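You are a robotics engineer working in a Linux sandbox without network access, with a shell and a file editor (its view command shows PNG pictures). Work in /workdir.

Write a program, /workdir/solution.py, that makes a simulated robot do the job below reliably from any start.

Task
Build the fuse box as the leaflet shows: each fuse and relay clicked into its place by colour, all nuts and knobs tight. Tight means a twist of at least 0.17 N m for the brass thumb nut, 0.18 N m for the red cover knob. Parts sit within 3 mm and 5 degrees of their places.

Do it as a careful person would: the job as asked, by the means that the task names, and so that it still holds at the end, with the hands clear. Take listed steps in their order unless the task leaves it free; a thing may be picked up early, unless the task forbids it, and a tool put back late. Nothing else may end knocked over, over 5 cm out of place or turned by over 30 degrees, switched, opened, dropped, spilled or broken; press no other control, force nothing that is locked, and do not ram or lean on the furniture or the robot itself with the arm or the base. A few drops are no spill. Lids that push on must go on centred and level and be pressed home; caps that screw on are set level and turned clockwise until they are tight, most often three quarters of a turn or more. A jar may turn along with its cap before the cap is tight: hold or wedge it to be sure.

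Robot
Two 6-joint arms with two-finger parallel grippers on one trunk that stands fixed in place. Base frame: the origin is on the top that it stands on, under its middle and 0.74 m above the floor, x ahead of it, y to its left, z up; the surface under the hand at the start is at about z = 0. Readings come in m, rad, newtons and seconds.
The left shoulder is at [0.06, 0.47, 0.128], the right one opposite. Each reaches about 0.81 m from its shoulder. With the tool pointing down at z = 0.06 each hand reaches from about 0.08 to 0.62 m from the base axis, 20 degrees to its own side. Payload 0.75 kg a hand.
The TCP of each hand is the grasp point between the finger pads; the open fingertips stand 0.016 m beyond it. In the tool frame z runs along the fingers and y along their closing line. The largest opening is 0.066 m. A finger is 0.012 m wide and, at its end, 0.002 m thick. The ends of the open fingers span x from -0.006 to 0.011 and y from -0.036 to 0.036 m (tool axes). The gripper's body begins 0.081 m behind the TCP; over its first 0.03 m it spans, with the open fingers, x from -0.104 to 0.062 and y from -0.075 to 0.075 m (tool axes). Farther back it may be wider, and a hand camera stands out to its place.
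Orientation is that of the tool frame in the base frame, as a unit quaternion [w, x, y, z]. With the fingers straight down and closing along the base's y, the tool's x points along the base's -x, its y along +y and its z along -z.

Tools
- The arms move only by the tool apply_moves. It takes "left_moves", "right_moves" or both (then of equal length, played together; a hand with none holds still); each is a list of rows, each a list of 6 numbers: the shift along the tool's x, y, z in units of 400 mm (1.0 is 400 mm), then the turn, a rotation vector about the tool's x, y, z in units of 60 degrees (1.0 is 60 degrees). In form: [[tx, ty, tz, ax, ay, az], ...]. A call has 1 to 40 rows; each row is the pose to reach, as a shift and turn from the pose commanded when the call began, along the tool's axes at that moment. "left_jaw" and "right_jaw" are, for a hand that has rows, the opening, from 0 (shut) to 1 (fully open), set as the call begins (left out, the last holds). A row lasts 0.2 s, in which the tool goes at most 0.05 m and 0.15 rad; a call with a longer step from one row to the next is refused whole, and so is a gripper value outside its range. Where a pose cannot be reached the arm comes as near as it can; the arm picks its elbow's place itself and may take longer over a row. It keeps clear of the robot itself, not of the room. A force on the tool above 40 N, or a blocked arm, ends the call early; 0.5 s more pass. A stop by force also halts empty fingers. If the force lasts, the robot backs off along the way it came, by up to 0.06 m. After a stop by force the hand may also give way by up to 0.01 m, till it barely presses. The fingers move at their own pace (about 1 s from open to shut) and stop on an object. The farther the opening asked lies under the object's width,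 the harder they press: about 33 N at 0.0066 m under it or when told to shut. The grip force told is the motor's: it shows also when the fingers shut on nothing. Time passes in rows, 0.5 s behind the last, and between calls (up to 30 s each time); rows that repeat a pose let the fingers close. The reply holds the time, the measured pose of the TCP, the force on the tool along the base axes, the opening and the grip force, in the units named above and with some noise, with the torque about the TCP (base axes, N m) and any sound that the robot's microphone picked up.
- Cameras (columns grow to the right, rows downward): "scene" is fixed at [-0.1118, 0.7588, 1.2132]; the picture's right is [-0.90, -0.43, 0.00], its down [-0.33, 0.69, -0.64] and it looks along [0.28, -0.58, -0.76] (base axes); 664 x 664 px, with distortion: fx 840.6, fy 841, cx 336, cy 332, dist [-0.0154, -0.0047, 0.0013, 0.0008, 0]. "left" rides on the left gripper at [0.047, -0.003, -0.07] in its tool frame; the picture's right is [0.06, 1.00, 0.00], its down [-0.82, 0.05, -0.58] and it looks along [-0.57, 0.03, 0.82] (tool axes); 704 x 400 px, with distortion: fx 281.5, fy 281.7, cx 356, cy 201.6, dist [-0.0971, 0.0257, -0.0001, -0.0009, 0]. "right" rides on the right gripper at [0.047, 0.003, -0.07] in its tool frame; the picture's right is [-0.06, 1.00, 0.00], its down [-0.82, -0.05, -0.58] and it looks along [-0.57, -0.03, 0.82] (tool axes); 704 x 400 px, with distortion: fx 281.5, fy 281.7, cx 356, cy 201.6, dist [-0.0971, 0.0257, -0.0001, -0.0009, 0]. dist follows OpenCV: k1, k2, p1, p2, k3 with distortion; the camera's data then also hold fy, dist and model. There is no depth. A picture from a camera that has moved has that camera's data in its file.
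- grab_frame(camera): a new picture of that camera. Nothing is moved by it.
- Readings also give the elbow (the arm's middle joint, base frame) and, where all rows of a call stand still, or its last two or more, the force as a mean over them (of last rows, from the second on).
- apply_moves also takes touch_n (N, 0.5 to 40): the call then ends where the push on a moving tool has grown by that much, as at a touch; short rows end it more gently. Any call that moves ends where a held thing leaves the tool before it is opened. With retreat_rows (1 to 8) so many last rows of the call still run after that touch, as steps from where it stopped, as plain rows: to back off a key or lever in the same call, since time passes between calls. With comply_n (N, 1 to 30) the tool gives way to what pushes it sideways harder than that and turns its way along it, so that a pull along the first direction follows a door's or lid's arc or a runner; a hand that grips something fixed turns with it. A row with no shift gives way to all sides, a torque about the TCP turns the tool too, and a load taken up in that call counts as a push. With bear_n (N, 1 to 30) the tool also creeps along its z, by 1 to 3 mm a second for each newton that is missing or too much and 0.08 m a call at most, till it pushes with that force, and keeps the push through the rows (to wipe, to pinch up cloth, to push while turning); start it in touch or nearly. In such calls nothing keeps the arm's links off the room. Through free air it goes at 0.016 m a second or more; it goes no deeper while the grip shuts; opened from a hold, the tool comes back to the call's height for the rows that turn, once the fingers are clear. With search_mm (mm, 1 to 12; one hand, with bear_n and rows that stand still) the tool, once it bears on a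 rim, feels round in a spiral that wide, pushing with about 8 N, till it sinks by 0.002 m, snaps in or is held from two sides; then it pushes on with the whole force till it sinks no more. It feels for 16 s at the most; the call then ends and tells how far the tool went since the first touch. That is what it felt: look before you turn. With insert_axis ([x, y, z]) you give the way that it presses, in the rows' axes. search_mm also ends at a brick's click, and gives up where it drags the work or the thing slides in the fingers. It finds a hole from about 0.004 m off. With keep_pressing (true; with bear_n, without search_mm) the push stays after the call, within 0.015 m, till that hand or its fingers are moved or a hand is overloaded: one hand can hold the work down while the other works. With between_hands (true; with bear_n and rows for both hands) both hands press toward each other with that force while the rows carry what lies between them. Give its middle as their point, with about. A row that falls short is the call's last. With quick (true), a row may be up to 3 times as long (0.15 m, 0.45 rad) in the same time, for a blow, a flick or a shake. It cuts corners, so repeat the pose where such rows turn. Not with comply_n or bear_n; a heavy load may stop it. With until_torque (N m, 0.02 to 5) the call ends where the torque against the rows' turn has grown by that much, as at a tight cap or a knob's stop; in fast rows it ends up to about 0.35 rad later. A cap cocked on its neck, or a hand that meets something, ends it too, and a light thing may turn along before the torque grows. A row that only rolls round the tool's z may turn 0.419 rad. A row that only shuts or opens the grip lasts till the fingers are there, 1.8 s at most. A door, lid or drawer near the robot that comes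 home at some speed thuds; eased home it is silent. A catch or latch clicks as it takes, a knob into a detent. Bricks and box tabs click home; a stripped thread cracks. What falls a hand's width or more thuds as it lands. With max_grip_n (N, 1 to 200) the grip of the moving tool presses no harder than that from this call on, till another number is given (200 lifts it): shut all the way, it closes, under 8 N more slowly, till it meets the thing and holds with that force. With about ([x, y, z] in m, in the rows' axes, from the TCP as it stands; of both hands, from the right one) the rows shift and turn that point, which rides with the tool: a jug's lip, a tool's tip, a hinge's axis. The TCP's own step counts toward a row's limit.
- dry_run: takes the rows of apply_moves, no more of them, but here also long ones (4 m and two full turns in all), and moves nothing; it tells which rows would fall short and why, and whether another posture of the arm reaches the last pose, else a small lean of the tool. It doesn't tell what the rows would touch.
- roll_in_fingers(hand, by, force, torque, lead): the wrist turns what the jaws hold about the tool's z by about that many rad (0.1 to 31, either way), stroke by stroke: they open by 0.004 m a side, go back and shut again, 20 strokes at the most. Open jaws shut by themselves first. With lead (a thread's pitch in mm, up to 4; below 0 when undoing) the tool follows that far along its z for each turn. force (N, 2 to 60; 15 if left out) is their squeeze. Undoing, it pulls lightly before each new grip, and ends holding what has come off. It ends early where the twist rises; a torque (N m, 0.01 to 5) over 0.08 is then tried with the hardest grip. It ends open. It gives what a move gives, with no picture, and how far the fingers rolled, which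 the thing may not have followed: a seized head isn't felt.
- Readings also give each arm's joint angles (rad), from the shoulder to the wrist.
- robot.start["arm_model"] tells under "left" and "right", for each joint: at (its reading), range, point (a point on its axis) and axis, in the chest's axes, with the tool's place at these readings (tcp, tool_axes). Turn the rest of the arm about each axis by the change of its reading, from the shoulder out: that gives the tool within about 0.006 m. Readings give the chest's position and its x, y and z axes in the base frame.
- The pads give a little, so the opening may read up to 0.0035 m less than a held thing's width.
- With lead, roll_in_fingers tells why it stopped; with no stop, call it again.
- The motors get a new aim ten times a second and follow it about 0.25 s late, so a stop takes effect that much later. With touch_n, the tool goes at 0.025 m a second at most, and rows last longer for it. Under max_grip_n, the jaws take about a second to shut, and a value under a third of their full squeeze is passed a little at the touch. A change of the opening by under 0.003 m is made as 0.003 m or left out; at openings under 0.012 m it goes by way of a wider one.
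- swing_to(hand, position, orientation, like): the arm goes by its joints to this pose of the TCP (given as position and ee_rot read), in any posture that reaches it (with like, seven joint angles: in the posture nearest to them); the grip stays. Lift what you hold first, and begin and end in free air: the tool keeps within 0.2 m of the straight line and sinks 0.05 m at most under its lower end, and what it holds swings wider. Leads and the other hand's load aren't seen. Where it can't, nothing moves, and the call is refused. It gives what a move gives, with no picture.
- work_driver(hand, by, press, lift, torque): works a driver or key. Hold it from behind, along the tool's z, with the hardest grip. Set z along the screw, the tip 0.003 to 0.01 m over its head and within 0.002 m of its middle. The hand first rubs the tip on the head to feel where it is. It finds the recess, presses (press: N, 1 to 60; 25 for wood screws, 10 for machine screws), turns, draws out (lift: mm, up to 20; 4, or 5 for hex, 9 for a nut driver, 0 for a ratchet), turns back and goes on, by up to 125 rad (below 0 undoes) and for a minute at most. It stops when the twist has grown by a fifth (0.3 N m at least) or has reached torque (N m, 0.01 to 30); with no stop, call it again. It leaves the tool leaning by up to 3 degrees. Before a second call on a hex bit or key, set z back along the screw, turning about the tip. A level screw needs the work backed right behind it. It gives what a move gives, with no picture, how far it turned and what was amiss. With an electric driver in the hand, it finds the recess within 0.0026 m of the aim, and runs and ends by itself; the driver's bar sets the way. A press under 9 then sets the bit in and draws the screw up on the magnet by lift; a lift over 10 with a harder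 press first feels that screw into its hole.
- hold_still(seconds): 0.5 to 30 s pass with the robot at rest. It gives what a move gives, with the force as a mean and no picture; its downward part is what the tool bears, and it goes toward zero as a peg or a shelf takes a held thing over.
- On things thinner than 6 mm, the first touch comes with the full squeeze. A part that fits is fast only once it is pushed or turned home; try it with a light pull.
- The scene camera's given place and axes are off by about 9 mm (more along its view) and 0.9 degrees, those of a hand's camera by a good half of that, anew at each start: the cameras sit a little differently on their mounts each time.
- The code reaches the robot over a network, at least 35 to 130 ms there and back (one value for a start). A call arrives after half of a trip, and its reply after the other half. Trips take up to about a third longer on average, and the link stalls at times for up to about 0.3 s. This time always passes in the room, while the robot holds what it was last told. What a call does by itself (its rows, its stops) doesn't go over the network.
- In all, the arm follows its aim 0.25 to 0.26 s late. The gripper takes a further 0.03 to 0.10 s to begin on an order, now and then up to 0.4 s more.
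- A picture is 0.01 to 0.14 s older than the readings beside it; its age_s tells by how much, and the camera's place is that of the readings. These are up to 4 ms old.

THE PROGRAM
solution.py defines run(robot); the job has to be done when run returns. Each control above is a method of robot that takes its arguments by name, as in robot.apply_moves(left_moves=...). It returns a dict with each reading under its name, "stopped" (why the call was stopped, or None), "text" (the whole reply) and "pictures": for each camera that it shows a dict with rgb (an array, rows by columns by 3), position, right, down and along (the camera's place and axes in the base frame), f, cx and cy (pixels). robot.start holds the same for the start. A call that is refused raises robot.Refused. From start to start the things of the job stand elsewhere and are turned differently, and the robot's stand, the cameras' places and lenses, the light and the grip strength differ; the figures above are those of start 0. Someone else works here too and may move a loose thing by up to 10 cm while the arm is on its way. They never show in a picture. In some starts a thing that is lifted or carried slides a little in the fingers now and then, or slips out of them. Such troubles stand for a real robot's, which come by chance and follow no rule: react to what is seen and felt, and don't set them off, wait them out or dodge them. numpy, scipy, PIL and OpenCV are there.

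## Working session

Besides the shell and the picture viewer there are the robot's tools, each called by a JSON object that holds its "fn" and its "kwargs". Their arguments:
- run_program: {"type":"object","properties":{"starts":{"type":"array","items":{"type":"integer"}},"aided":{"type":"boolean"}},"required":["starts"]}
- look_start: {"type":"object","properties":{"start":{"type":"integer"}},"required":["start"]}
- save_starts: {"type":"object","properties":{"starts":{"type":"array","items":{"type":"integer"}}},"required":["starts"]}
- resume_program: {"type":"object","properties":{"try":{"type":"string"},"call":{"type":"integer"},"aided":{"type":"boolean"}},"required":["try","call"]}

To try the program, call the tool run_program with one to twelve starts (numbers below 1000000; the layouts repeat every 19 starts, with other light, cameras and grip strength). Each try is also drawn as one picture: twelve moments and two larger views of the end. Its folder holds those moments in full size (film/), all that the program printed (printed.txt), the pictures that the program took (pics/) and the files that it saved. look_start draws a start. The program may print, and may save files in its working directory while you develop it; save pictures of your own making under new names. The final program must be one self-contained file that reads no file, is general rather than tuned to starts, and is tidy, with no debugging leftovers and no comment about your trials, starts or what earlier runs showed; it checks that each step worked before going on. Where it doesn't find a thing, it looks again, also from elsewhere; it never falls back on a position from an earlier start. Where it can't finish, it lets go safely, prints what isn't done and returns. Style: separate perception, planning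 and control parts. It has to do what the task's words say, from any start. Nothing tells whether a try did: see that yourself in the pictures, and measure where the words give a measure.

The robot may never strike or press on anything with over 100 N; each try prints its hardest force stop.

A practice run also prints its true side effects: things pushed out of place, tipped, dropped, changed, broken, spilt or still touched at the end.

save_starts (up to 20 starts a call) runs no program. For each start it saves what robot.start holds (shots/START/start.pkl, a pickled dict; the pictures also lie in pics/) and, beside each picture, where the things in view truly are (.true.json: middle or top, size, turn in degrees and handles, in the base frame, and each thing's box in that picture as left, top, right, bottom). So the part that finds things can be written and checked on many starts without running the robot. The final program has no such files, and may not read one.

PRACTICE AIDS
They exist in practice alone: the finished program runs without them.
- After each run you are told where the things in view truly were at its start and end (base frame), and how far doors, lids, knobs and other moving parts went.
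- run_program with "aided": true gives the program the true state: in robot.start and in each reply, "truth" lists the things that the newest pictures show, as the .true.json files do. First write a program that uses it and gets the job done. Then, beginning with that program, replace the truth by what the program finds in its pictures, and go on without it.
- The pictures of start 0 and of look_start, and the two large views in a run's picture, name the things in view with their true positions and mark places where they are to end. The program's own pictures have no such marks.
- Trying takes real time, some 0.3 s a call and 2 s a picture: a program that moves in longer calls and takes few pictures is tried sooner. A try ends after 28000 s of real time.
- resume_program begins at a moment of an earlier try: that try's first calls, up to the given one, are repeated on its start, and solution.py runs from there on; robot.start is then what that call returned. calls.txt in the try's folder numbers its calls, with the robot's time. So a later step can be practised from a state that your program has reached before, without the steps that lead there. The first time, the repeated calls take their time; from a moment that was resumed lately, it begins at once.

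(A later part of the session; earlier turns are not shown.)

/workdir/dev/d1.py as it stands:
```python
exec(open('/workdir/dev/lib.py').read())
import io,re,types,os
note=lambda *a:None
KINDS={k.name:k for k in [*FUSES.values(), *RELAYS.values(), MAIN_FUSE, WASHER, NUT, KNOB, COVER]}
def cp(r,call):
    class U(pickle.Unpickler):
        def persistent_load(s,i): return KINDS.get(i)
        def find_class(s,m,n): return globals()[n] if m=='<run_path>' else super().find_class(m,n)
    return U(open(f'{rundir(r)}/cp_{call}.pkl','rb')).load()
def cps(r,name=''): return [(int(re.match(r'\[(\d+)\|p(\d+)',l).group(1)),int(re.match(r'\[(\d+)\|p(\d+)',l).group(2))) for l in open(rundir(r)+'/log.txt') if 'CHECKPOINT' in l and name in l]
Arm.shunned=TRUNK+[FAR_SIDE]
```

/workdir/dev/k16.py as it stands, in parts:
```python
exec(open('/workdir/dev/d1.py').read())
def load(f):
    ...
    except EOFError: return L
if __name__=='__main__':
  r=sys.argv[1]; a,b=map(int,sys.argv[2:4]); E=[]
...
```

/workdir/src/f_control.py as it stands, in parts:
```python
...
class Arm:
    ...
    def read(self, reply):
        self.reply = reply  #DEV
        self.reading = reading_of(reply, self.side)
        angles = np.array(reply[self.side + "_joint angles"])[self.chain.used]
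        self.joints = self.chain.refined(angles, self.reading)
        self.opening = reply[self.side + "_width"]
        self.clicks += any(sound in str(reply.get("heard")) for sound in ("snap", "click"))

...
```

View /workdir/tmp/a.png

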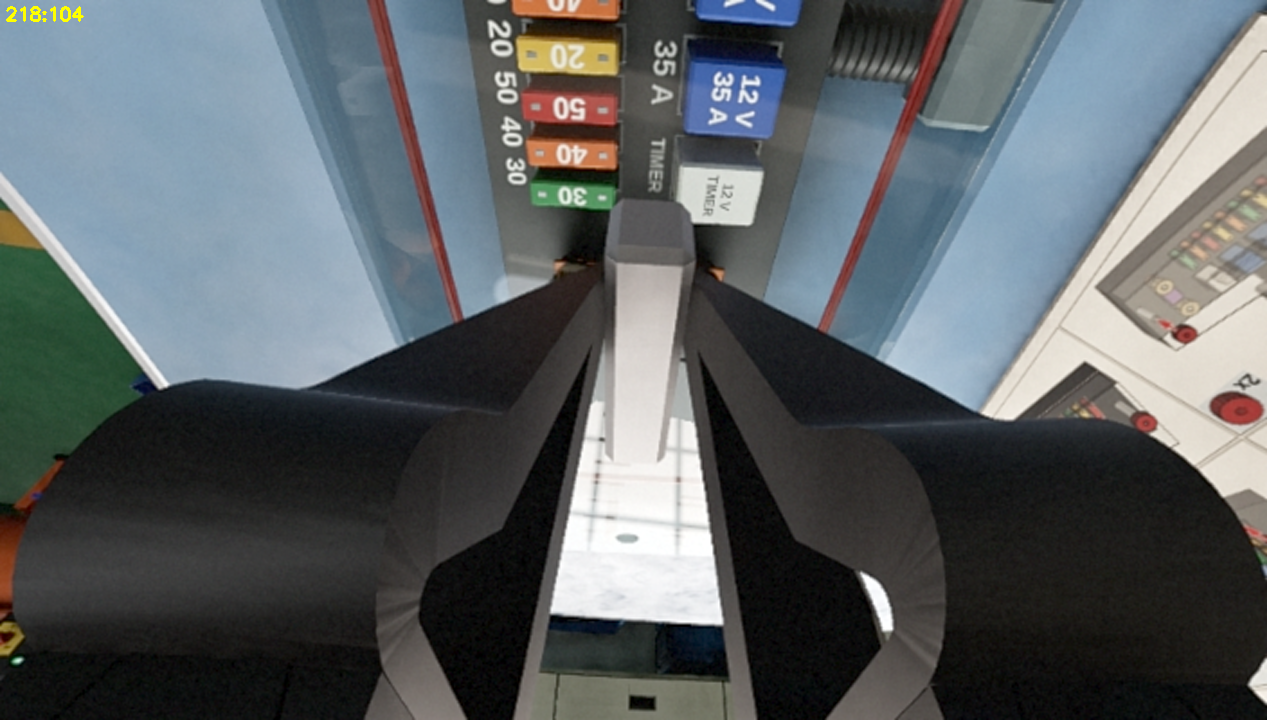

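```bash
cd /workdir; cat src/d_models.py
```

```text
# ======================================================================================
# Perception: the things of the job
# ======================================================================================

WHITE_LINE = line_of(brightness, 2.5, 12)
RED_LINE = line_of(redness, 4, 10)


def finger_edges(opening):
    """The fingers' outline in the tool's frame."""
    edges = []
    for side, (ends, shares, outward) in product((-1, 1), (
            (FINGER_BACK, np.linspace(0.3, 0.95, 14), X),
            (FINGER_END, np.linspace(0.25, 0.75, 5), -Y),
            (FINGER_FRONT, np.linspace(0.05, 0.9, 20), -Y))):
        start, end = (ends + Y * opening / 2) * [1, side, 1]
        rows = np.ones((len(shares), 1))
        edges.append(Edge(start + shares[:, None] * (end - start), rows * unit(end - start),
                          rows * outward * [1, side, 1], dark_inside, 0.4))
    return [joined(edges)]


def hide_fingers(view):
    """Marks the fingers in a hand's picture, so that they are not taken for things."""
    knuckle = 0.75 * FINGER_BACK[0] + 0.25 * FINGER_BACK[1]
    outline = np.array([knuckle, FINGER_BACK[1], *FINGER_END, FINGER_FRONT[1],
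                        FINGER_FRONT[1] + [-0.01, 0, -0.025], FINGER_FRONT[1] + [0, 0.1, -0.025],
                        knuckle + 0.08 * Y])
    view.clear[:] = 1
    for side in (-1, 1):
        view.hide(view.hand, (outline + Y * view.opening / 2) * [1, side, 1])


def find_mount(views, told):
    """The camera's pose on the tool, from where the fingers show; None if they do not."""
    spread = spread_of(5, 5, 0.3, 0.3)

    def fits_from(mount):
        fits = []
        for view in views:
            view.pose, view.clear[:] = np.eye(4), 1
            edges = [edge.moved(inverse(mount)) for edge in finger_edges(view.opening)]
            fits.append(fit_model([view], lambda eye: edges, np.eye(4), spread))
        return [fit for fit in fits if abs(untwist(fit.pose)[3:]).max() < 1.3 * DEG]

    best = max(fits_from(told), key=lambda fit: fit.matched, default=Fit(np.eye(4)))
    rough = told @ frame(-origin(best.pose))
    spread[:3] = 1.2 * MM
    good = [fit for fit in fits_from(rough) if fit.share > 0.75]
    if len(good) < 3:
        return None
    prior = np.diag(spread ** -2)
    weights = [np.linalg.inv(fit.covariance) for fit in good]
    change = np.linalg.solve(sum(weights) - (len(good) - 1) * prior,
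                             sum(w @ untwist(fit.pose) for w, fit in zip(weights, good)))
    return rough @ inverse(twist(change))


def slab_edges(size, eye, spacing, noise):
    """The rim of a slab's top, and the foot of each wall that faces the eye."""
    rim = polygon(rectangle(0, 0, size[2], *size[:2]), spacing, any_step, noise)
    facing = ((eye - rim.points) * np.cross(rim.along, Z)).sum(1) > 0
    walls = joined([rim.only(facing), rim.only(facing).moved(shift(z=-size[2]))])
    walls.noise = 1.7 * noise
    return [rim.only(~facing), walls]


def socket_marks(grown=0.0):
    return [rectangle(*place, BOX_TOP, *(size + grown))
            for places, size in ((FUSE_SOCKETS, FUSE_MARK), (RELAY_SOCKETS, RELAY_MARK))
            for place in places]


BOX_MARKS = joined([polygon(mark, 5 * MM, WHITE_LINE, 0.5) for mark in socket_marks()])
BOX_RIM = polygon(rectangle(0, 0, BOX_TOP, *BOX_SIZE[:2]), 10 * MM, any_step, 1.5)


def box_model(eye):
    return [BOX_MARKS, BOX_RIM]


def propose_box(view, middle, span, yaws, scales):
    lines = cv2.morphologyEx(brightness(view.rgb), cv2.MORPH_TOPHAT, np.ones((7, 7)))
    patches = [(mark, weight) for weight in (1, -1) for mark in socket_marks(weight * 1.5 * MM)]
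    top = np.r_[middle[:2], BOX_TOP]
    poses = propose(view, np.minimum(lines, 60), patches, top, span, yaws, scales)
    return [pose @ shift(z=-BOX_TOP) for pose in poses]


def outline_strength(kind):
    if kind.hue is None or kind is RELAYS["blue"]:
        return any_step
    return colour_inside(tinted(*kind.hue))


def block_edges(kind, eye):
    """An upright fuse or relay: its coloured body's outline and its top."""
    body = bevelled_box(kind.size - kind.base * Z, kind.base, kind.bevel)
    outline = polygon(hull_from(eye, body), 2.2 * MM, outline_strength(kind))
    top = rectangle(0, 0, kind.height, *(kind.size[:2] - 2 * kind.bevel))
    return [outline.only(outline.points[:, 2] < kind.height - 2.2 * MM),
            polygon(top, 2.5 * MM, any_step, 1.3)]


def fallen_block_edges(kind, eye):
    """A fuse or relay that lies any way up: its outline, its blades and the seam of its base."""
    body = bevelled_box(kind.size, 0, kind.bevel)
    outline = polygon(hull_from(eye, body), 2.2 * MM, outline_strength(kind))
    corners = np.array([(0, -0.5, 0), (0, -0.5, -1), (0, 0.5, -1), (0, 0.5, 0)])
    blades = joined([polygon(corners * (0, width, BLADES) + (x, y, 0), 2.5 * MM, any_step)
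                     for x, y, width in kind.blades if np.sign(x) * unit(eye)[0] > -0.75])
    blades = blades.only(blades.points[:, 2] < 0).unhidden([Solid(shift(), kind.size)], eye)
    seam = polygon(rectangle(0, 0, kind.base, *kind.size[:2]), 2.2 * MM, any_step)
    seam = seam.only(np.cross(seam.along, Z) @ unit(eye) * bool(kind.base) > 0.2)
    return [edge.only(abs(edge.along @ unit(eye)) < 0.96) for edge in (outline, blades, seam)]


def strap_edges(kind, eye):
    """The main fuse: its body's outline, and the ends of its strap with their holes."""
    body, strap = solids_of(kind, shift())
    hull = hull_from(eye, bevelled_box(kind.size, 0, kind.bevel))
    outline = polygon(hull, 2.5 * MM, outline_strength(kind), 1.5)
    rim = polygon(hull_from(eye, bevelled_box(STRAP_SIZE, STRAP_FOOT, 0)), 1.5 * MM, any_step, 1.3)
    thinned = (abs(rim.along[:, 1]) > 0.5) | (np.arange(len(rim.points)) % 3 == 0)
    holes = [circle(np.r_[y, 0, STRAP_FOOT + 1.3 * MM], kind.bore / 2, any_step, count=10)
             for _, y in STUDS]
    metal = joined([rim.only(thinned), *holes])
    return [outline.unhidden([strap], eye),
            metal.only(abs(metal.points[:, 0]) > 16 * MM).unhidden([body], eye)]


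def nut_edges(kind, eye):
    """A nut or knob: the rims of its head, its bore and, from a low eye, its foot."""
    radius, strength = kind.size[0] / 2 - 0.15 * MM, outline_strength(kind)
    face, back, mouth = (kind.height, HUB, kind.height) if eye[2] > HUB else (HUB, kind.height, 0)
    near = spokes(28) @ eye > radius
    edges = [circle(face * Z, radius, strength).only(~near),
             circle(back * Z, radius, strength, 1.5).only(near),
             circle(face * Z, radius, any_step, 1.5).only(spokes(28) @ eye > 2.5 * radius)]
    if abs(unit(eye)[2]) > 0.3:
        edges.append(circle(mouth * Z, kind.bore / 2, any_step, 0.7, 16))
    if unit(eye)[2] < 0.6:
        hub = joined([flanks(eye, (0, 0), kind.hub / 2, 0, HUB, any_step, 1),
                      circle(0 * Z, kind.hub / 2, any_step, count=20)])
        edges += [flanks(eye, (0, 0), radius, HUB, kind.height, strength, 1.5),
                  hub.unhidden([Solid(shift(z=HUB), kind.size - HUB * Z)], eye)]
    return edges


def washer_edges(kind, eye):
    """A washer: its rim and its bore."""
    radius, face = kind.size[0] / 2, kind.height * Z * (eye[2] > 0)
    bore = circle(face, kind.bore / 2, any_step, count=16)
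    if abs(unit(eye)[2]) > 0.55:
        return [circle(face, radius, any_step, count=32), bore]
    rims = joined([circle(z * Z, radius, any_step, count=32) for z in (0, kind.height)])
    return [rims.only(rims.outward @ eye > 0), bore.only(bore.outward @ eye < 0)]


def cover_edges(kind, eye):
    """The clear cover shows by its red gasket and its handle."""
    gasket = rectangle(0, 0, GASKET_SIZE[2], *GASKET_SIZE[:2])
    handle = hull_from(eye, bevelled_box(HANDLE_SIZE, LID_SIZE[2], kind.bevel))
    return [polygon(gasket, 6 * MM, RED_LINE), polygon(handle, 3 * MM, any_step)]


def model_of(kind, upright=True):
    models = {"block": block_edges if upright else fallen_block_edges, "strap": strap_edges,
              "nut": nut_edges, "washer": washer_edges, "cover": cover_edges}
    return partial(models[kind.shape], kind)


def fit_held(view, kind, hold):
    """A part between the fingers: about where it was, or else slid and tipped."""
    spread = np.r_[mm(0.8, 0.4, 0.8), np.array([0.5, 1.5, 0.5]) * DEG]
    if not kind.span:
        view = copy(view)
        view.clear = np.ones_like(view.clear)

    def best_of(*ranges):
        guesses = [view.hand @ frame(FINGERTIP + mm(x, 0, -rise)) @ turn(Y, tip * DEG)
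                   @ frame(-FINGERTIP) @ hold for x, rise, tip in product(*ranges)]
        return best_fit([view], model_of(kind), guesses, spread)

    flat = kind is WASHER
    near = best_of((0, -2, 2), [0] if flat else (-1.3, 1.3), [0])
    wider = spread * [2.5, 1, 0.5 if flat else 2, 1, 1, 1]
    near = refine([view], model_of(kind), near.pose, view.hand @ hold, wider)
    if near.share > 0.68:
        return near
    slid = best_of(range(-6, 7, 3), range(-6, 13, 3), range(-18, 19, 6))
    note('   slid?', P6(inverse(view.hand @ hold) @ slid.pose), round(slid.matched), round(slid.share, 2), round(near.share, 2))  #DEV
    return slid if slid.share > near.share + 0.17 else near


def pin_edges(eye):
    """The studs and posts: their sides and the rims of their bevelled tips."""
    edges = [flanks(eye, post, PILLAR_SIZE[0] / 2, 40 * MM, PILLAR_SIZE[2], any_step, 0.7)
             for post in POSTS]
    for places, size in ((STUDS, STUD_SIZE), (POSTS, POST_SIZE)):
        for place in places:
            edges += [flanks(eye, place, size[0] / 2, size[2] - 13 * MM, size[2], any_step, 0.7),
                      circle(np.r_[place, size[2]], size[0] / 2 - 0.75 * MM, any_step, count=10)]
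    return joined(edges)


def pillar_model(eye):
    """The rim of the nearer pillar's top, but for the side behind its post."""
    middle = np.r_[POSTS[int(eye[0] > 0)], PILLAR_SIZE[2] - 0.7 * MM]
    rim = circle(middle, PILLAR_SIZE[0] / 2 + 0.5 * MM, bright_inside, 0.7)
    return [rim.only(rim.outward @ unit((eye - middle) * [1, 1, 0]) > -0.6)]


def assembly_model(mounted, held):
    """The box with the parts on it, less what they and a held one hide; all as (kind, pose)."""
    screens = [solids_of(kind, pose)[kind is COVER:] for kind, pose in mounted + held]
    is_open = all(kind is not COVER for kind, _ in mounted)

    def model(eye):
        own = [BOX_MARKS, pin_edges(eye), BOX_RIM][:2 + is_open]
        edges = [edge.unhidden(sum(screens, []), eye) for edge in own]
        for index, (kind, pose) in enumerate(mounted):
            if not kind.round:
                others = sum(screens[:index] + screens[index + 1:], [Solid(shift(), BOX_SIZE)])
                clearest = model_of(kind)(carry(inverse(pose), eye))[:1 if kind.span else 2]
                edges += [replace(edge, noise=2.5).moved(pose).unhidden(others, eye)
                          for edge in clearest]
        return edges
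    return model


def rack_model(eye):
    rows = (FUSE_SLOTS, FUSES["red"]), (RELAY_SLOTS, RELAYS["blue"])
    blocks = [polygon(hull_from(eye, slot + bevelled_box(kind.size)), 6 * MM, any_step)
              for slots, kind in rows for slot in slots]
    return [*slab_edges(RACK_SIZE, eye, 5 * MM, 1), joined(blocks)]


def tray_model(eye):
    pins = [circle(np.r_[peg[:2], PEG_SIZE[2]], 2.4 * MM, any_step, 2, 12) for peg in PEGS]
    return [*slab_edges(TRAY_SIZE, eye, 5 * MM, 1), joined(pins)]


def propose_plate(view, size, middle, span, yaws, scales):
    patches = [(rectangle(0, 0, 0, *(size[:2] + margin)), weight)
               for margin, weight in ((14 * MM, -1), (0, 2), (-14 * MM, -1))]
    paleness = -np.minimum(abs(chroma(view.rgb)), 0.3).astype(np.float32)
    top = np.r_[middle[:2], size[2]]
    poses = propose(view, paleness, patches, top, span, yaws, scales, 2.5 * MM)
    return [pose @ shift(z=-size[2]) for pose in poses]


def propose_cover(view, middle, span, yaws, scales):
    lines = cv2.morphologyEx(redness(view.rgb), cv2.MORPH_TOPHAT, np.ones((9, 9)))
    patches = [(rectangle(0, 0, 0, *(GASKET_SIZE[:2] + 4 * MM * weight)), weight)
               for weight in (1, -1)]
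    return propose(view, np.minimum(lines, 25), patches, middle, span, yaws, scales, 2.5 * MM)


def find_leaflet(views):
    """The pose in which the leaflet's pale margin shows best, or None."""
    def margin(grown):
        foot = [(0, y * LEAFLET_WIDTH, -grown) for y in np.linspace(-0.48, 0.48, 9)]
        sides = [(0, side * (LEAFLET_WIDTH / 2 + grown), z)
                 for z in mm(20, 50, 80, 110) for side in (-1, 1)]
        return carry(LEAFLET_FACE, foot + sides)

    images = [cv2.blur(greyness(view.rgb) * ramp(brightness(view.rgb), 60, 140), (3, 3))
              for view in views]
    places = table_grid((0.36, 0.62), (-0.4, 0.2), 0.008)
    choices = [(10, None)]
    for yaw in np.arange(-26, 27, 2) * DEG:
        outlines = [places[:, None] + carry(turn(Z, yaw), margin(grown)) for grown in mm(-7, 7)]
        scores = 0
        for view, image in zip(views, images):
            inner, outer = (view.project(shift(), outline) for outline in outlines)
            steps = sample(image, inner) - sample(image, outer)
            scores += (steps * view.shows(inner) * view.shows(outer)).sum(1)
        choices.append((scores.max(), level(*places[scores.argmax()], yaw)))
    note('leaflet', max(score for score, _ in choices))  #DEV
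    return max(choices, key=lambda choice: choice[0])[1]


def sort_by_colour(views, poses, kinds):
    """Which of the kinds of block stands at each of the poses."""
    top = np.array(list(product((-0.25, 0.25), (-0.4, -0.25, 0.25, 0.4), [1]))) * kinds[0].size
    colours = np.array([np.median(np.vstack([view.colours(pose, top) for view in views]), 0)
                        for pose in poses])
    lightness = brightness(colours) / brightness(colours).max()

    def mismatch(kind):
        if kind.hue is None:
            return abs(chroma(colours)) + abs(lightness - (1 if kind is RELAYS["white"] else 0.8))
        return abs(chroma(colours) - 0.5 * np.exp(1j * kind.hue[0] * DEG))

    costs = np.nan_to_num([mismatch(kind) for kind in kinds]).T ** 2
    return [kinds[index] for index in linear_sum_assignment(costs)[1]]


def likeness_of(view, kind):
    """How much each pixel looks like a kind of part, from 0 to 1. Washers show by their rims."""
    if kind is WASHER:
        shade = np.log(view.rgb + 20)
        steepness = np.hypot(cv2.Sobel(shade, -1, 1, 0), cv2.Sobel(shade, -1, 0, 1)).max(-1)
        return cv2.GaussianBlur(ramp(steepness, 0.06, 0.6), (0, 0), 1)
    if kind.hue is None:
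        likeness = greyness(view.rgb) * ramp(brightness(view.rgb), 0, 255)
    else:
        likeness = tinted(*kind.hue, weak=0.1, strong=0.85)(view.rgb)
        holes = 19 if kind.round else 5
        likeness = cv2.morphologyEx(likeness, cv2.MORPH_CLOSE, np.ones((holes, holes)))
    return cv2.morphologyEx(likeness, cv2.MORPH_OPEN, np.ones((5, 5)))


def rays_to_patches(view, likeness):
    """Rays through the middles of part-sized patches that stand out."""
    middles = []
    for least in np.arange(0.2, 0.95, 0.07):
        mask = np.uint8(likeness * view.clear > least)
        mask = cv2.morphologyEx(mask, cv2.MORPH_OPEN, np.ones((3, 3)))
        _, _, stats, centroids = cv2.connectedComponentsWithStats(mask)
        for area, middle in zip(stats[:, cv2.CC_STAT_AREA], centroids):
            if 60 < area < 4500 and all(np.hypot(*(middle - other)) > 5 for other in middles):
                middles.append(middle)
    return [view.ray(middle) for middle in middles]


def crossings(views, rays):
    """Points where the rays of two views nearly meet; the closest meetings first."""
    found, points = [], []
    for first, second in combinations(range(len(views)), 2):
        eyes = np.array([origin(views[first].pose), origin(views[second].pose)])
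        for pair in map(np.array, product(rays[first], rays[second])):
            lengths = np.linalg.lstsq(pair.T * [1, -1], eyes[1] - eyes[0], rcond=None)[0]
            ends = eyes + pair * lengths[:, None]
            found.append((np.linalg.norm(ends[0] - ends[1]), ends.mean(0)))
    for miss, point in sorted(found, key=lambda item: item[0]):
        if miss < 6 * MM and all(np.linalg.norm(point - other) > 3 * MM for other in points):
            points.append(point)
    return points


def stances_of(kind):
    """Rotations that cover all the ways that a part may lie."""
    rolls = [0] if kind.round else range(0, 180, 30)
    angles = [(yaw, tip, roll) for tip in range(0, 181, 30)
              for roll in rolls[:6 if tip % 180 else 1]
              for yaw in range(0, 360 if tip % 180 else 1 if kind.round else 180, 20)]
    return Rotation.from_euler("ZYZ", angles, degrees=True).as_matrix()


def rays_to_rings(view, likeness, middle):
    """Rays through rings of a washer's size that lie flat near a point."""
    patches = [(spokes(24) * (diameter / 2 + weight * 0.7 * MM), weight)
               for diameter in (WASHER.size[0], WASHER.bore) for weight in (1, -1)]
    patches += [(spokes(24) * (7 + weight) * MM, -weight) for weight in (1, -1)]
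    return [unit(origin(pose) - origin(view.pose)) for height in (4 * MM, BOX_TOP)
            for pose in propose(view, likeness, patches, np.r_[middle[:2], height], 0.15, [0.0],
                                cell=0.7 * MM, count=10)]


def fullness(views, images, kind, middles, skins):
    """How well a part with each of these middles and skins round them fills the images."""
    solid, ring = ((0.8, 1), (1.5, -0.6)), ((1, 1), (0.47, 0.5), (0.74, -0.5), (1.4, -0.6))
    scores = 0
    for view, image in zip(views, images):
        for scale, weight in ring if kind is WASHER else solid:
            pixels = view.project(shift(), middles[:, None] + scale * skins)
            scores += weight * np.where(view.shows(pixels), sample(image, pixels), 0.3).mean(1)
    return scores / len(views)


def propose_parts(views, kind, middle, floor_at, is_possible):
    """For each of a few places, the poses in which a part best fills its colour in all views."""
    images = [likeness_of(view, kind) for view in views]
    rays = [rays_to_patches(view, image)
            + (rays_to_rings(view, image, middle) if kind is WASHER else [])
            for view, image in zip(views, images)]
    count, rated = len(stances_of(kind)), []
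    stances = np.tile(stances_of(kind), (2, 1, 1))  # on the floor, and at the height that is seen
    skin = Solid(shift(), kind.size, kind.round).points() - kind.middle
    skins = skin @ stances.transpose(0, 2, 1)
    for point in crossings(views, rays):
        middles = np.tile(point, (2 * count, 1))
        middles[:, 2] = floor_at(point) - skins[..., 2].min(1)
        is_low = abs(point[2] - middles[0, 2]) <= 35 * MM
        if not (is_low and (is_possible(middles[0]) or is_possible(point))):
            continue
        middles[count:, 2] = np.maximum(point[2], middles[count:, 2] - 5 * MM)
        flatness = abs(stances[:, 2]).max(1) ** 8
        scores = fullness(views, images, kind, middles, skins) + 0.03 * flatness
        best = np.argsort(-scores)
        upturned = [index for index in best if stances[index, 2, 2] < -0.99 and index < count]
        poses = [frame(middles[index], stances[index]) @ frame(-kind.middle)
                 for index in [*best[:10], *upturned]]
        rated.append((scores.max(), point, poses))
    places, proposals = [], []
    for _, point, poses in sorted(rated, key=lambda item: -item[0]):
        if all(np.hypot(*(point - place)[:2]) > 6 * MM for place in places):
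            places.append(point)
            proposals.append(poses)
    return proposals[:10 if kind is WASHER else 4]


def fits_any_way_up(views, kind, guesses):
    """The best fit near the guesses, and fits that are turned by quarter turns from there."""
    model, spread = model_of(kind, upright=False), spread_of(1.5, 1.5, 5, 5)
    rough = best_fit(views, model, guesses, spread_of(2.5, 2.5, 7, 7)).pose
    steps = np.vstack([np.eye(6), -np.eye(6)]) * spread_of(1, 1, 12, 12)
    rough = best_fit(views, model, [rough @ twist(step) for step in steps], spread).pose
    tips = [turn(Y, quarter * np.pi / 2) for quarter in range(4)]
    tips += [turn(X, side * np.pi / 2) for side in (-1, 1)]
    yaws = [0] if kind.round else [0, np.pi / 2]
    middle = frame(kind.middle + HUB / 2 * Z * bool(kind.hub))
    return [fit_model(views, model, rough @ middle @ tip @ turn(Z, yaw) @ inverse(middle), spread)
            for tip, yaw in product(tips[:1] if kind is WASHER else tips, yaws)]


def fit_at_rest(views, kind, pose, floor):
    """A fit of a part that lies flat on a floor, on the side that is nearest to it in the pose."""
    if kind.round:
        pose = pose @ turn(Z, np.arctan2(pose[2, 1], pose[2, 0]))
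    axis = abs(pose[2, :3]).argmax()
    tipped = Rotation.align_vectors([Z], [pose[:3, axis] * np.sign(pose[2, axis])])[0].as_matrix()
    middle = np.r_[carry(pose, kind.middle)[:2], floor + kind.size[axis] / 2]
    spread = np.roll(spread_of(1.5, 0.7, 0.6, 4).reshape(2, 3), axis + 1, 1).ravel()
    return fit_model(views, model_of(kind, upright=False),
                     frame(middle, tipped @ pose[:3, :3]) @ frame(-kind.middle), spread)


def has_its_colour(views, kind, pose):
    """Whether what has the shape of a part is not plainly of another colour."""
    if kind is WASHER:
        colours = np.vstack([view.colours(pose, 7 * MM * spokes(12)) for view in views])
        return tinted(25, 30, 0.3, 0.5)(colours).sum() < 0.5 * len(colours)
    points = kind.middle + (Solid(shift(), kind.size, kind.round).points() - kind.middle) * 0.6
    colours = np.vstack([view.colours(pose, points) for view in views])
    likeness = tinted(*kind.hue)(colours) if kind.hue else abs(chroma(colours)) < 0.22
    shows_base = kind.base and pose[2, 2] < -0.3
    return likeness.sum() > (0.15 if shows_base else 0.45) * len(colours)


def slots_for(kind, rack):
    """The poses in which a kind of part can stand in the rack."""
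    slots = FUSE_SLOTS if kind in FUSES.values() else RELAY_SLOTS if kind in RELAYS.values() else []
    return [rack @ frame(slot) for slot in slots]


def washers_at_pegs(tray):
    """Poses of a washer that lies on a peg's shoulder or leans against it."""
    leaning = shift(*mm(12, 0, -3.7)) @ turn(Y, 34 * DEG)
    stances = [shift(), *(turn(Z, angle * DEG) @ leaning for angle in range(0, 360, 20))]
    return [tray @ frame(peg) @ stance for peg, stance in product(PEGS, stances)]
```

```bash
cd /workdir; sed -n '/^class Solid/,$p' src/a_geometry.py; sed -n '/^class Fit/,/^def find_mount/p' src/c_vision.py | head -150; cat dev/lib.py
```

```text
class Solid:
    """A box or a cylinder that stands on its frame."""
    pose: np.ndarray
    size: np.ndarray
    round: bool = False

    def moved(self, pose):
        return Solid(pose @ self.pose, self.size, self.round)

    def from_middle(self, points):
        return carry(inverse(self.pose), points) - self.size * Z / 2

    def distance(self, points):
        local = abs(self.from_middle(points))
        if self.round:
            local[:, 0], local[:, 1] = np.hypot(local[:, 0], local[:, 1]), 0
        beyond = local - self.size / 2
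        return np.linalg.norm(np.maximum(beyond, 0), axis=1) + np.minimum(beyond.max(1), 0)

    def hides(self, points, eye):
        start = self.from_middle(points)
        way = self.from_middle(eye) - start + 1e-9
        enter, leave = np.sort([(side * self.size / 2 - start) / way for side in (-1, 1)], 0)
        return np.maximum(enter.max(1), 0.01) < np.minimum(leave.min(1), 1)

    def points(self):
        if self.round:
            local = np.vstack([spokes(12) * self.size / 2 + Z * z for z in (0, self.size[2])])
        else:
            steps = [np.linspace(-side / 2, side / 2, int(side / 0.015) + 2) for side in self.size]
            local = np.array(list(product(*steps))) + self.size * Z / 2
        return carry(self.pose, local)


def clearance(points, solids):
    return min(float(solid.distance(points).min()) for solid in solids)


class Fit:
    """Where a model lies in the pictures, and how well it suits them."""
    pose: np.ndarray
    matched: float = 0.0  # number of edge points that lie on an edge
    share: float = 0.0  # their share of the points in sight
    covariance: np.ndarray = None

    @property
    def score(self):
        return self.matched * self.share


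def spread_of(flat, height, tilt, yaw):
    """How far a pose may be off, from millimetres and degrees."""
    return np.array([flat * MM, flat * MM, height * MM, tilt * DEG, tilt * DEG, yaw * DEG])


def fit_model(views, model, guess, spread):
    """Moves a model from the guess onto the pictures' edges; model(eye) gives its edges."""
    pose = guess
    found = Profiles(views, model, pose, 2)
    for scale in (1, 0.3):
        if len(found.slopes) < 8:
            return Fit(guess)
        reach = 3 * np.percentile(np.linalg.norm(found.slopes * spread * scale, axis=1), 80)
        if reach > 3:
            found = Profiles(views, model, pose, min(round(reach) + 1, 60))
            pose = pose @ twist(found.best_guess(spread * scale))
    return refine(views, model, pose, guess, spread)


def refine(views, model, pose, guess, spread):
    """Sharpens a pose that is nearly right, weighing the edges against the guess."""
    for reach in (4, 3, 2):
        found = Profiles(views, model, pose, reach)
        if len(found.slopes) < 8:
            return Fit(guess)
        offsets, sure = found.peaks()
        drift, step = untwist(inverse(guess) @ pose), np.zeros(6)
        for _ in range(6):
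            misses = offsets - found.slopes @ step
            weights = sure / found.noises ** 2 / (1 + (misses / (0.3 * reach)) ** 2) ** 2
            information = found.slopes.T @ (found.slopes * weights[:, None]) + np.diag(spread ** -2)
            step = np.linalg.solve(
                information, found.slopes.T @ (weights * offsets) - drift / spread ** 2)
        pose = pose @ twist(step)
    matched = float((sure * (abs(misses) < 0.5 + 0.6 * found.noises)).sum())
    return Fit(pose, matched, matched / len(sure), np.linalg.inv(information))


def best_fit(views, model, guesses, spread):
    return max((fit_model(views, model, guess, spread) for guess in guesses),
               key=lambda fit: fit.score, default=Fit(np.eye(4)))


def propose(view, image, patches, middle, span, yaws, scales=(1.0,), cell=1.5 * MM, count=4):
    """Level poses near middle where a pattern of (corners, weight) patches suits the image."""
    plan, shown, points = view.plan(image, middle, span, cell)
    size = int(max(np.linalg.norm(corners[:, :2], axis=1).max() for corners, _ in patches)
               * max(scales) / cell) + 12
    around = cv2.GaussianBlur(plan * shown, (0, 0), 5) / (
        cv2.GaussianBlur(shown.astype(np.float32), (0, 0), 5) + 1e-3)
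    plan = np.pad((plan - around) * shown, size)
    eye, proposals = origin(view.pose), []
    for yaw, scale in product(yaws, scales):
        pattern = np.zeros((2 * size + 1,) * 2, np.float32)
        for corners, weight in patches:
            layer = np.zeros((6 * size + 3,) * 2, np.float32)
            flat = 3 * (carry(turn(Z, yaw), corners)[:, :2] * scale / cell + size) + 1
            cv2.fillPoly(layer, [np.round(flat).astype(np.int32)], weight)
            pattern += cv2.resize(layer, pattern.shape, interpolation=cv2.INTER_AREA)
        pattern = cv2.GaussianBlur(pattern, (0, 0), 1.0)
        match = cv2.matchTemplate(plan, pattern / np.linalg.norm(pattern), cv2.TM_CCORR)
        for _ in range(count if len(yaws) == 1 else 1):
            _, score, _, (column, row) = cv2.minMaxLoc(match)
            cv2.circle(match, (column, row), 6, -1e9, -1)
            place = eye + (points[row, column] - eye) / scale
            proposals.append((score, level(*place, yaw)))
    return [pose for _, pose in sorted(proposals, key=lambda item: -item[0])[:count]]


import glob,pickle,json,sys,time
for _f in sorted(glob.glob('/workdir/src/*.py')): exec(compile(open(_f).read(),_f,'exec'))
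np.set_printoptions(precision=2,suppress=True,linewidth=170)
def qpose(l,h):
    q=l[h+'_ee_rot']; return frame(l[h+'_position'],Rotation.from_quat([q[1],q[2],q[3],q[0]]).as_matrix())
def start_of(s): return pickle.load(open(f'/workdir/shots/{s}/start.pkl','rb'))
def truth(s): return json.load(open(f'/workdir/shots/{s%19}/pics/000_scene.true.json'))['things']
def P6(p): return np.r_[origin(p)*1000,np.degrees(untwist(inverse(levelled(p))@p)[3:5]),np.degrees(yaw_of(p))]
def draw(view,items,scale=2,crop=None):
    im=(255*(view.rgb[:,:,::-1]/255)**0.7*(0.6+0.4*view.clear[...,None])).astype(np.uint8)
    im=cv2.resize(im,None,fx=scale,fy=scale,interpolation=cv2.INTER_CUBIC); allp=[]
    for k,(model,pose) in enumerate(items):
        for e in model(origin(inverse(pose)@view.pose)):
            for p in view.project(pose,e.points):
                p=(p+0.5)*scale-0.5; allp.append(p); cv2.circle(im,(int(p[0]*4),int(p[1]*4)),4,[(0,255,0),(255,0,255),(0,255,255)][k%3],-1,cv2.LINE_AA,2)
    if crop:
        c=np.mean(allp,0); im=cv2.getRectSubPix(im,crop,(float(np.clip(c[0],0,im.shape[1])),float(np.clip(c[1],0,im.shape[0]))))
    return im[::-1,::-1].copy()
def sheet(ims,cols,name='/workdir/tmp/a.png'):
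    ims=list(ims)
    while len(ims)%cols: ims.append(np.zeros_like(ims[0]))
    cv2.imwrite(name,np.vstack([np.hstack(ims[k:k+cols]) for k in range(0,len(ims),cols)]))
def records(f):
    out=[]
    with open(f,'rb') as h:
        while True:
            try: out.append(pickle.load(h))
            except EOFError: return out
def rundir(r):
    return r if '/' in r else sorted(glob.glob(f'/workdir/runs/*{r}'))[-1]
def load_view(r,rec):
    f=sorted(g for g in glob.glob(rundir(r)+'/pics/*.png') if '/000_' not in g and 'scene' not in g)
    f=sorted(f,key=lambda g:int(g.split('/')[-1].split('_')[0]))[rec['index']-1+(1 if rec.get('resumed') else 0)]
    p=json.load(open(f[:-4]+'.json')); p['rgb']=cv2.imread(f)[:,:,::-1]
    v=View(p); v.raw=p['rgb']; v.__dict__.update(rec); hide_fingers(v); return v
def views_of(r,idx=None):
    R=records(rundir(r)+'/views.pkl')
    n=len([g for g in glob.glob(rundir(r)+'/pics/*.png') if '/000_' not in g and 'scene' not in g])
    for x in R: x['resumed']=n>len(R)
    return [load_view(r,R[i-1]) for i in (idx if idx is not None else range(1,len(R)+1))]
def cal_views(r,idx):
    Ld,Rd,Lm,Rm,B=pickle.load(open(rundir(r)+'/cal.pkl','rb')); vs=views_of(r,idx)
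    for v in vs:
        ch=Chain.__new__(Chain); ch.__dict__=Ld if v.side=='left' else Rd
        v.hand=ch.truly(v.joints)[0]; v.pose=v.hand@(Lm if v.side=='left' else Rm); hide_fingers(v)
    return vs,B
def ortho(v,pose,w,h,cell,grid=0.01):
    xs=np.arange(-w/2,w/2,cell); ys=np.arange(h/2,-h/2,-cell)
    P=np.stack(np.meshgrid(xs,ys,[0.]),-1)[:,:,0]
    im=cv2.remap(np.ascontiguousarray(v.raw[:,:,::-1]),v.project(pose,P).astype(np.float32),None,cv2.INTER_CUBIC)
    im=(255*(im/255.)**0.75).astype(np.uint8)
    for gx in np.arange(-50,50)*grid:
        for gy in np.arange(-50,50)*grid:
            cv2.circle(im,(int(round((gx+w/2)/cell)),int(round((h/2-gy)/cell))),3 if abs(gx)+abs(gy)<1e-9 else 1,(0,255,0),-1)
    return im
def scatter(sets,title='',size=(340,280),lim=None):
    im=np.full((size[1],size[0],3),255,np.uint8); A=np.vstack([np.c_[x,y] for x,y in sets]); lo,hi=(A.min(0),A.max(0)) if lim is None else map(np.array,lim)
    f=lambda x,y:(int(15+(x-lo[0])/(hi[0]-lo[0]+1e-9)*(size[0]-30)),int(size[1]-15-(y-lo[1])/(hi[1]-lo[1]+1e-9)*(size[1]-45)))
    cv2.line(im,f(lo[0],0),f(hi[0],0),(180,)*3); cv2.line(im,f(0,lo[1]),f(0,hi[1]),(180,)*3); cv2.rectangle(im,f(*lo),f(*hi),(0,0,0))
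    for k,(x,y) in enumerate(sets):
        for a,b in zip(x,y): cv2.circle(im,f(a,b),2,[(255,0,0),(0,0,255),(0,160,0),(0,0,0)][k%4],-1)
    cv2.putText(im,f'{title} x{lo[0]:.1f}..{hi[0]:.1f} y{lo[1]:.1f}..{hi[1]:.1f}',(3,15),0,.42,(0,0,0)); return im

def drawfit(v,m,pose,scale=3,crop=(340,280),label=''):
    P=Profiles([v],m,pose,2); o,s=P.peaks(); px=np.vstack([v.project(pose,e.points) for e in m(origin(inverse(pose)@v.pose)) if len(e.points)])[P.shown]
    im=cv2.resize(np.ascontiguousarray(v.raw[:,:,::-1]),None,fx=scale,fy=scale,interpolation=cv2.INTER_CUBIC); px=(px+.5)*scale-.5
    for p,a,b,n in zip(px,o,s,P.noises): cv2.circle(im,(int(p[0]*4),int(p[1]*4)),6,(255,0,255) if b<.5 else (0,255,0) if abs(a)<.5+.6*n else (255,255,0),-1,cv2.LINE_AA,2)
    c=(px.min(0)+px.max(0))/2; im=cv2.getRectSubPix(im,crop,(float(c[0]),float(c[1])))[::-1,::-1].copy(); cv2.putText(im,label,(3,14),0,.5,(0,255,255)); return im
```

```bash
cd /workdir/dev
cat > c1.py <<'EOF'
exec(open('/workdir/dev/d1.py').read())
def cover_cases():
    out=[]
    for d in sorted(glob.glob('/workdir/runs/0[12]*_start*')):
        if not os.path.exists(d+'/log.txt') or not os.path.exists(d+'/views.pkl'): continue
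        L=open(d+'/log.txt').read().split('\n')
        for i,l in enumerate(L):
            m=re.match(r'\[(\d+)\|p(\d+)\|\d+s\] locate cover \[(.*?)\] \[(.*?)\] (\d+) ([\d.]+)',l)
            if m:
                hold=[re.match(r'\[(\d+)\|p(\d+)\|\d+s\] +hold \[(.*?)\] (\d+) ([\d.]+)',k) for k in L[i+1:i+8]]
                hold=[h for h in hold if h]
                out.append(dict(run=d,call=int(m[1]),pic=int(m[2]),p6=np.array(m[3].split(),float),d=np.array(m[4].split(),float),n=int(m[5]),share=float(m[6]),hold=(int(hold[0][2]),hold[0][3],hold[0][4],hold[0][5]) if hold else None))
    return out
if __name__=='__main__':
    for c in cover_cases(): print(c['run'][14:],c['pic'],c['p6'][[0,1,5]],c['d'][:2],c['n'],c['share'],re.sub(' +',' ',str(c['hold'])))
EOF
python3 c1.py
```

```text
013_start21 27 [128.2 223.2 -73.7] [ 0.26 -0.43] 144 0.98 (28, ' 0.3 -0. -0.4 -0.1 0.4 0.3', '50', '0.74')
013_start27 27 [191.8 163.6 -99.1] [-1.65 -0.95] 133 0.96 (28, ' 0.8 0.1 -1.1 0.1 1.4 0.2', '51', '0.75')
013_start31 27 [ 142.8  225.3 -111.9] [-0.04 -0.18] 144 0.98 (28, ' 0.2 0.5 0. 0.5 -0.4 0.3', '57', '0.82')
013_start33 27 [ 167.5  168.7 -101.8] [-2.96  1.46] 141 1.0 (28, '-0. -0.1 -0. -0.1 -0.1 -0. ', '57', '0.84')
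015_start49 103 [157.2 150.1 -83. ] [ 0.64 -0.34] 138 1.0 (104, ' 0.6 0.1 -1.4 0.2 0.2 0.2', '63', '0.95')
015_start51 108 [222.2 254.9 -79.4] [ 0.36 -0.29] 149 1.0 (109, ' 0.6 -0.1 -0.3 -0.1 -0.6 0.2', '66', '0.92')
015_start51 111 [220.9 256.8 -79.6] [ 1.09 -0.77] 151 1.0 (112, ' 0.7 -0.5 -0.3 -0.6 -0.6 0.1', '63', '0.86')
015_start51 113 [221.7 257.  -79.7] [1.36 0.03] 151 1.0 (114, ' 0.9 -0.1 -0.2 -0.1 -0.3 0.1', '61', '0.84')
015_start51 115 [221.1 256.6 -79.5] [0.71 0.48] 151 1.0 (116, ' 0.5 -0.1 -0.4 -0.1 -0.2 0.2', '67', '0.92')
016_start57 100 [175.2 175.8 -87.8] [-5.85  2.07] 134 0.99 (101, ' 1. 0.3 -1.3 0.4 -0.6 0.1', '46', '0.84')
016_start62 101 [ 197.5  200.9 -104.9] [-1.28  2.12] 139 0.99 (102, ' 0.9 -0.3 0.1 -0.2 -0. 0.4', '52', '0.87')
016_start63 101 [203.  192.9 -70.2] [1.2  1.07] 128 0.94 (102, '-0.3 -0.2 -3.6 -0.3 0.9 -0.1', '50', '0.82')
016_start70 96 [222.3 254.4 -79.3] [-0.07 -0.84] 141 0.97 (97, ' 0.7 0.2 0.1 0.1 -0.5 -0. ', '47', '0.9')
016_start75 100 [171.1 168.3 -60.6] [-6.18  0.97] 143 0.99 (101, ' 0.7 -0.4 -0. -0.5 0.1 0.3', '53', '0.93')
018_start78 217 [127.2 222.5 -73.6] [0.27 0.  ] 127 0.88 None
018_start78 223 [125.4 227.6 106. ] [-0.19 -0.48] 127 0.88 (224, ' 0.4 -0.1 0.5 -0.3 0.6 0.1', '47', '0.9')
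018_start79 145 [199.9 177.1 -84.8] [2.64 1.29] 142 1.0 None
018_start79 149 [199.5 175.9  95.4] [2.29 2.02] 142 1.0 (150, ' 1.1 0. -0.7 0.3 0. -0. ', '50', '0.86')
018_start81 165 [ 197.   200.5 -104.9] [-2.16  1.55] 132 0.95 None
018_start81 169 [194.3 200.3  77.1] [-1.94  1.56] 138 0.99 (170, ' 0.4 -0.1 0.4 -0.3 -0.1 0. ', '51', '0.84')
018_start82 486 [201.8 191.9 -70.5] [0. 0.] 0 0.0 None
018_start82 492 [203.6 192.3 109.3] [ 2.04 -0.99] 47 0.78 None
018_start82 496 [203.8 189.1 109.8] [ 0.19 -3.18] 37 0.81 None
018_start82 500 [201.5 193.2 109.6] [0. 0.] 0 0.0 None
018_start82 504 [201.2 195.9 109.8] [-0.22  2.87] 87 0.88 None
018_start85 81 [212.2 224.  -84.3] [ 0.22 -0.46] 142 0.97 None
018_start85 85 [209.8 227.9  93.9] [ 0.51 -0.64] 146 0.99 (86, '-0.6 0.3 -0.1 0.4 0. 0.2', '59', '0.86')
018_start87 198 [157.7 148.9 -83.2] [ 1.12 -1.  ] 135 0.98 None
018_start87 202 [102.3 214.2  97.5] [ 0.08 -0.77] 146 0.98 None
018_start87 207 [134.8 101.3  88. ] [ 2.04 -0.13] 259 0.92 (208, ' 0.4 -0. -0.7 -0. 0.1 0.1', '64', '0.94')
021_start92 88 [ 174.8  190.7 -108. ] [-0.83  2.47] 140 0.99 None
021_start92 92 [169.  191.7  73.6] [-0.59  2.38] 142 1.0 (93, ' 1.6 0.4 -0. 0.5 -0.6 -0.1', '48', '0.87')
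021_start94 84 [172.3 168.7 -60.7] [-4.44  0.76] 120 0.9 None
021_start94 88 [173.6 162.6 123.3] [-4.63  0.34] 107 0.84 None
021_start94 92 [ 99.7 198.2 123.3] [-4.43 -0.99] 111 0.84 (93, ' 1.8 0. -0.5 -0. -0.1 -0.1', '57', '0.84')
021_start95 72 [174.5 175.2 -87.6] [-6.25  0.41] 136 1.0 None
021_start95 76 [182.1 169.8  91.2] [-5.56  0.31] 138 1.0 (77, '-0. -0.1 -1.6 -0.1 -0.4 -0. ', '49', '0.75')
021_start96 94 [ 153.9  177.2 -103.8] [-0.45  1.25] 143 1.0 None
021_start96 98 [152.6 173.3  73.3] [-0.67  0.77] 144 1.0 (99, ' 0.8 -0.1 -0.7 -0.1 0.3 0.4', '63', '0.9')
021_start97 119 [128.5 222.9 -73.6] [0.72 0.04] 131 0.89 None
021_start97 123 [122.  222.5 107. ] [-0.05 -0.51] 129 0.87 (124, ' 1.5 -0. -0.1 -0. -0. -0. ', '59', '0.88')
022_start100 103 [ 198.4  200.5 -104.9] [-0.72  2.25] 138 0.99 (104, ' 0.3 -0.2 0.2 -0.1 -0.1 0.2', '60', '0.88')
022_start102 95 [247.2 250.3 -85.6] [ 0.44 -0.69] 144 0.99 (96, '-0.2 0.6 -0.1 0.6 -0.4 -0.1', '44', '0.85')
022_start103 95 [193.9 165.8 -98.9] [-0.39  1.14] 143 1.0 (96, ' 0.2 -0.2 -0.7 -0.2 -0.5 0.1', '45', '0.88')
022_start104 95 [211.6 224.8 -84.1] [0.43 0.03] 144 0.97 (96, ' 0.2 0.2 -0.1 0.1 -0.1 0.2', '51', '0.79')
022_start105 95 [ 237.8  227.5 -103.2] [ 0.01 -0.35] 146 0.98 (96, ' 1.6 0.3 -0.9 0.3 -1.3 0.1', '61', '0.98')
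022_start107 95 [ 141.6  224.4 -112. ] [-0.19 -0.36] 141 0.97 (96, '-1.2 0.3 0.8 0.4 -0.4 0.3', '54', '0.92')
022_start115 106 [ 155.5  177.1 -103.7] [0.89 1.08] 139 1.0 (107, '-0.7 -0.2 -0.8 -0.2 0.8 -0.2', '48', '0.81')
022_start116 96 [127.9 222.2 -73.7] [ 0.32 -0.69] 148 0.98 None
022_start116 100 [ 62.9 183.  106. ] [-2.01  2.52] 136 0.96 (101, '-1.9 -0.2 1.4 -0.1 -1. -0.1', '45', '0.96')
022_start120 96 [204.3 193.  -70.4] [2.49 1.44] 131 0.99 (97, ' 0.3 -0.6 -0.3 -0.6 0.8 0.1', '62', '0.83')
022_start125 96 [157.4 149.8 -83.2] [ 1.53 -0.82] 138 1.0 (97, ' 0.1 -0.5 -1.3 -0.5 0.3 -0.2', '44', '0.89')
022_start98 103 [200.2 176.6 -84.8] [2.87 1.67] 139 1.0 (104, ' 0.9 0. -0.9 0.1 0.2 -0. ', '58', '0.88')
022_start99 95 [ 126.1  202.9 -120.7] [-0.14 -1.05] 144 0.98 (96, ' 1.2 0.4 -0.6 0.5 -0.2 0.1', '52', '0.92')
023_start130 97 [ 175.5  189.1 -107.9] [-0.04  1.43] 141 1.0 (98, ' 1.4 0.1 -0.4 0.2 0. -0.1', '48', '0.84')
023_start131 95 [229.8 246.5 -86.4] [ 0.42 -0.17] 147 0.98 (96, ' 0.1 0.5 -0.2 0.5 0.2 0.1', '52', '0.81')
023_start132 104 [170.  168.3 -60.6] [-6.11  0.06] 125 0.94 (105, '-0.8 -0.7 -0.5 -0.7 0.4 -0.1', '49', '0.85')
023_start133 107 [174.8 174.3 -87.7] [-6.44  0.6 ] 134 0.99 (108, ' 0.4 0.1 -1.4 0.2 0.3 -0.4', '56', '0.9')
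023_start134 97 [ 153.9  177.3 -103.7] [-0.01  0.33] 141 1.0 (98, ' 0.1 -0. -1.8 0. 0.3 0. ', '58', '0.88')
023_start136 104 [198.6 176.8 -84.7] [1.76 1.27] 137 0.98 (105, ' 0.2 -0.4 -0. -0.5 0.8 0.1', '45', '0.79')
023_start137 96 [ 126.1  203.6 -120.8] [ 0.66 -0.73] 146 0.98 (97, ' 1.1 0.4 -0.3 0.4 0. 0.2', '52', '0.96')
023_start138 97 [ 195.8  200.  -104.8] [-2.63  1.36] 141 0.99 (98, ' 0.5 -0.2 0.5 -0.4 0.2 0.1', '59', '0.91')
023_start139 96 [203.7 193.3 -70.5] [2.42 0.48] 137 1.0 (97, ' 0.8 -0.6 -0.2 -0.7 0.5 -0.4', '48', '0.71')
023_start140 146 [247.6 249.1 -85.5] [ 0.53 -0.06] 144 0.98 None
023_start140 150 [242.6 249.6  98.2] [0.1  0.34] 144 0.97 (151, ' 0.2 0.5 -0.1 0.6 -0.4 0.2', '53', '0.92')
023_start141 106 [191.5 165.7 -98.8] [-2.27  0.24] 142 1.0 (107, ' 1.2 0.4 -0.7 0.5 -0.4 0. ', '46', '0.83')
024_start143 78 [ 237.6  227.  -103.2] [-0.25 -0.72] 147 1.0 None
024_start143 82 [228.4 201.   81.3] [-0.19 -0.56] 146 1.0 (83, ' 1.2 0.2 -0.1 0. -0.3 0. ', '57', '0.92')
024_start147 94 [ 167.5  168.8 -101.7] [-3.17  1.46] 139 1.0 None
024_start147 98 [167.5 165.3  80.7] [-3.36  1.34] 140 1.0 (99, '-1.6 0. 0.4 0.2 -1.1 0.3', '40', '0.75')
024_start148 278 [230.6 197.3 -75.9] [ 0.08 -0.02] 143 0.97 None
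024_start148 282 [225.6 191.2 100.5] [-0.16 -0.09] 142 0.97 None
024_start148 286 [188.6 227.2 101.3] [ 0.33 -0.4 ] 142 0.96 (287, ' 1. 0.1 0.5 0. 0.3 -0.2', '31', '0.77')
028_start212 103 [199.8 175.8 -84.7] [2.65 1.02] 138 0.97 (104, '-0.8 -0.5 -4.2 -0.5 0.3 0. ', '55', '0.83')
028_start213 96 [ 125.4  203.4 -120.7] [ 0.57 -0.65] 145 0.99 (97, ' 0.2 0. -0.4 0. -0.1 0.2', '54', '0.97')
028_start214 95 [ 197.7  200.8 -105. ] [-1.01  2.25] 138 1.0 (96, ' 0.4 -0.3 0.2 -0.3 0.1 0.1', '61', '0.88')
028_start215 97 [200.7 193.7 -70.3] [ 0.31 -0.33] 134 0.99 (98, ' 1.5 -0.3 -0.5 -0.3 -0. -0. ', '58', '0.92')
028_start217 102 [192.6 166.5 -98.9] [-1.28  1.46] 145 1.0 (103, '-0.9 0.1 -0.6 0. -0.6 -0.3', '57', '0.86')
028_start218 103 [208.9 240.   95.8] [-0.81 -4.  ] 107 0.72 (104, '-2. 0.6 -0.5 0.5 -1.1 0. ', '45', '0.74')
028_start219 105 [ 237.7  227.5 -103.1] [ 0.3  -0.26] 146 0.98 (106, ' 0.5 0.2 -0. 0.1 0. 0.2', '52', '0.85')
028_start220 97 [157.7 149.9 -83.2] [ 1.29 -0.14] 142 0.99 (98, ' 0.4 -0.2 -1.2 -0.2 0.4 -0. ', '53', '0.85')
028_start221 95 [ 142.9  225.8 -111.9] [ 0.26 -0.03] 148 0.98 (96, ' 1.1 0.6 -0.2 0.6 -1. 0.4', '65', '0.98')
028_start222 111 [221.9 254.3 -79.3] [-0.26 -0.46] 132 0.89 (112, ' 0.5 0.1 0. 0.1 -0. 0.3', '72', '0.99')
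028_start223 103 [ 169.6  168.1 -101.8] [-1.04  1.19] 141 1.0 (104, ' 1.7 0.4 -0.4 0.3 -0.6 -0.1', '57', '0.85')
```

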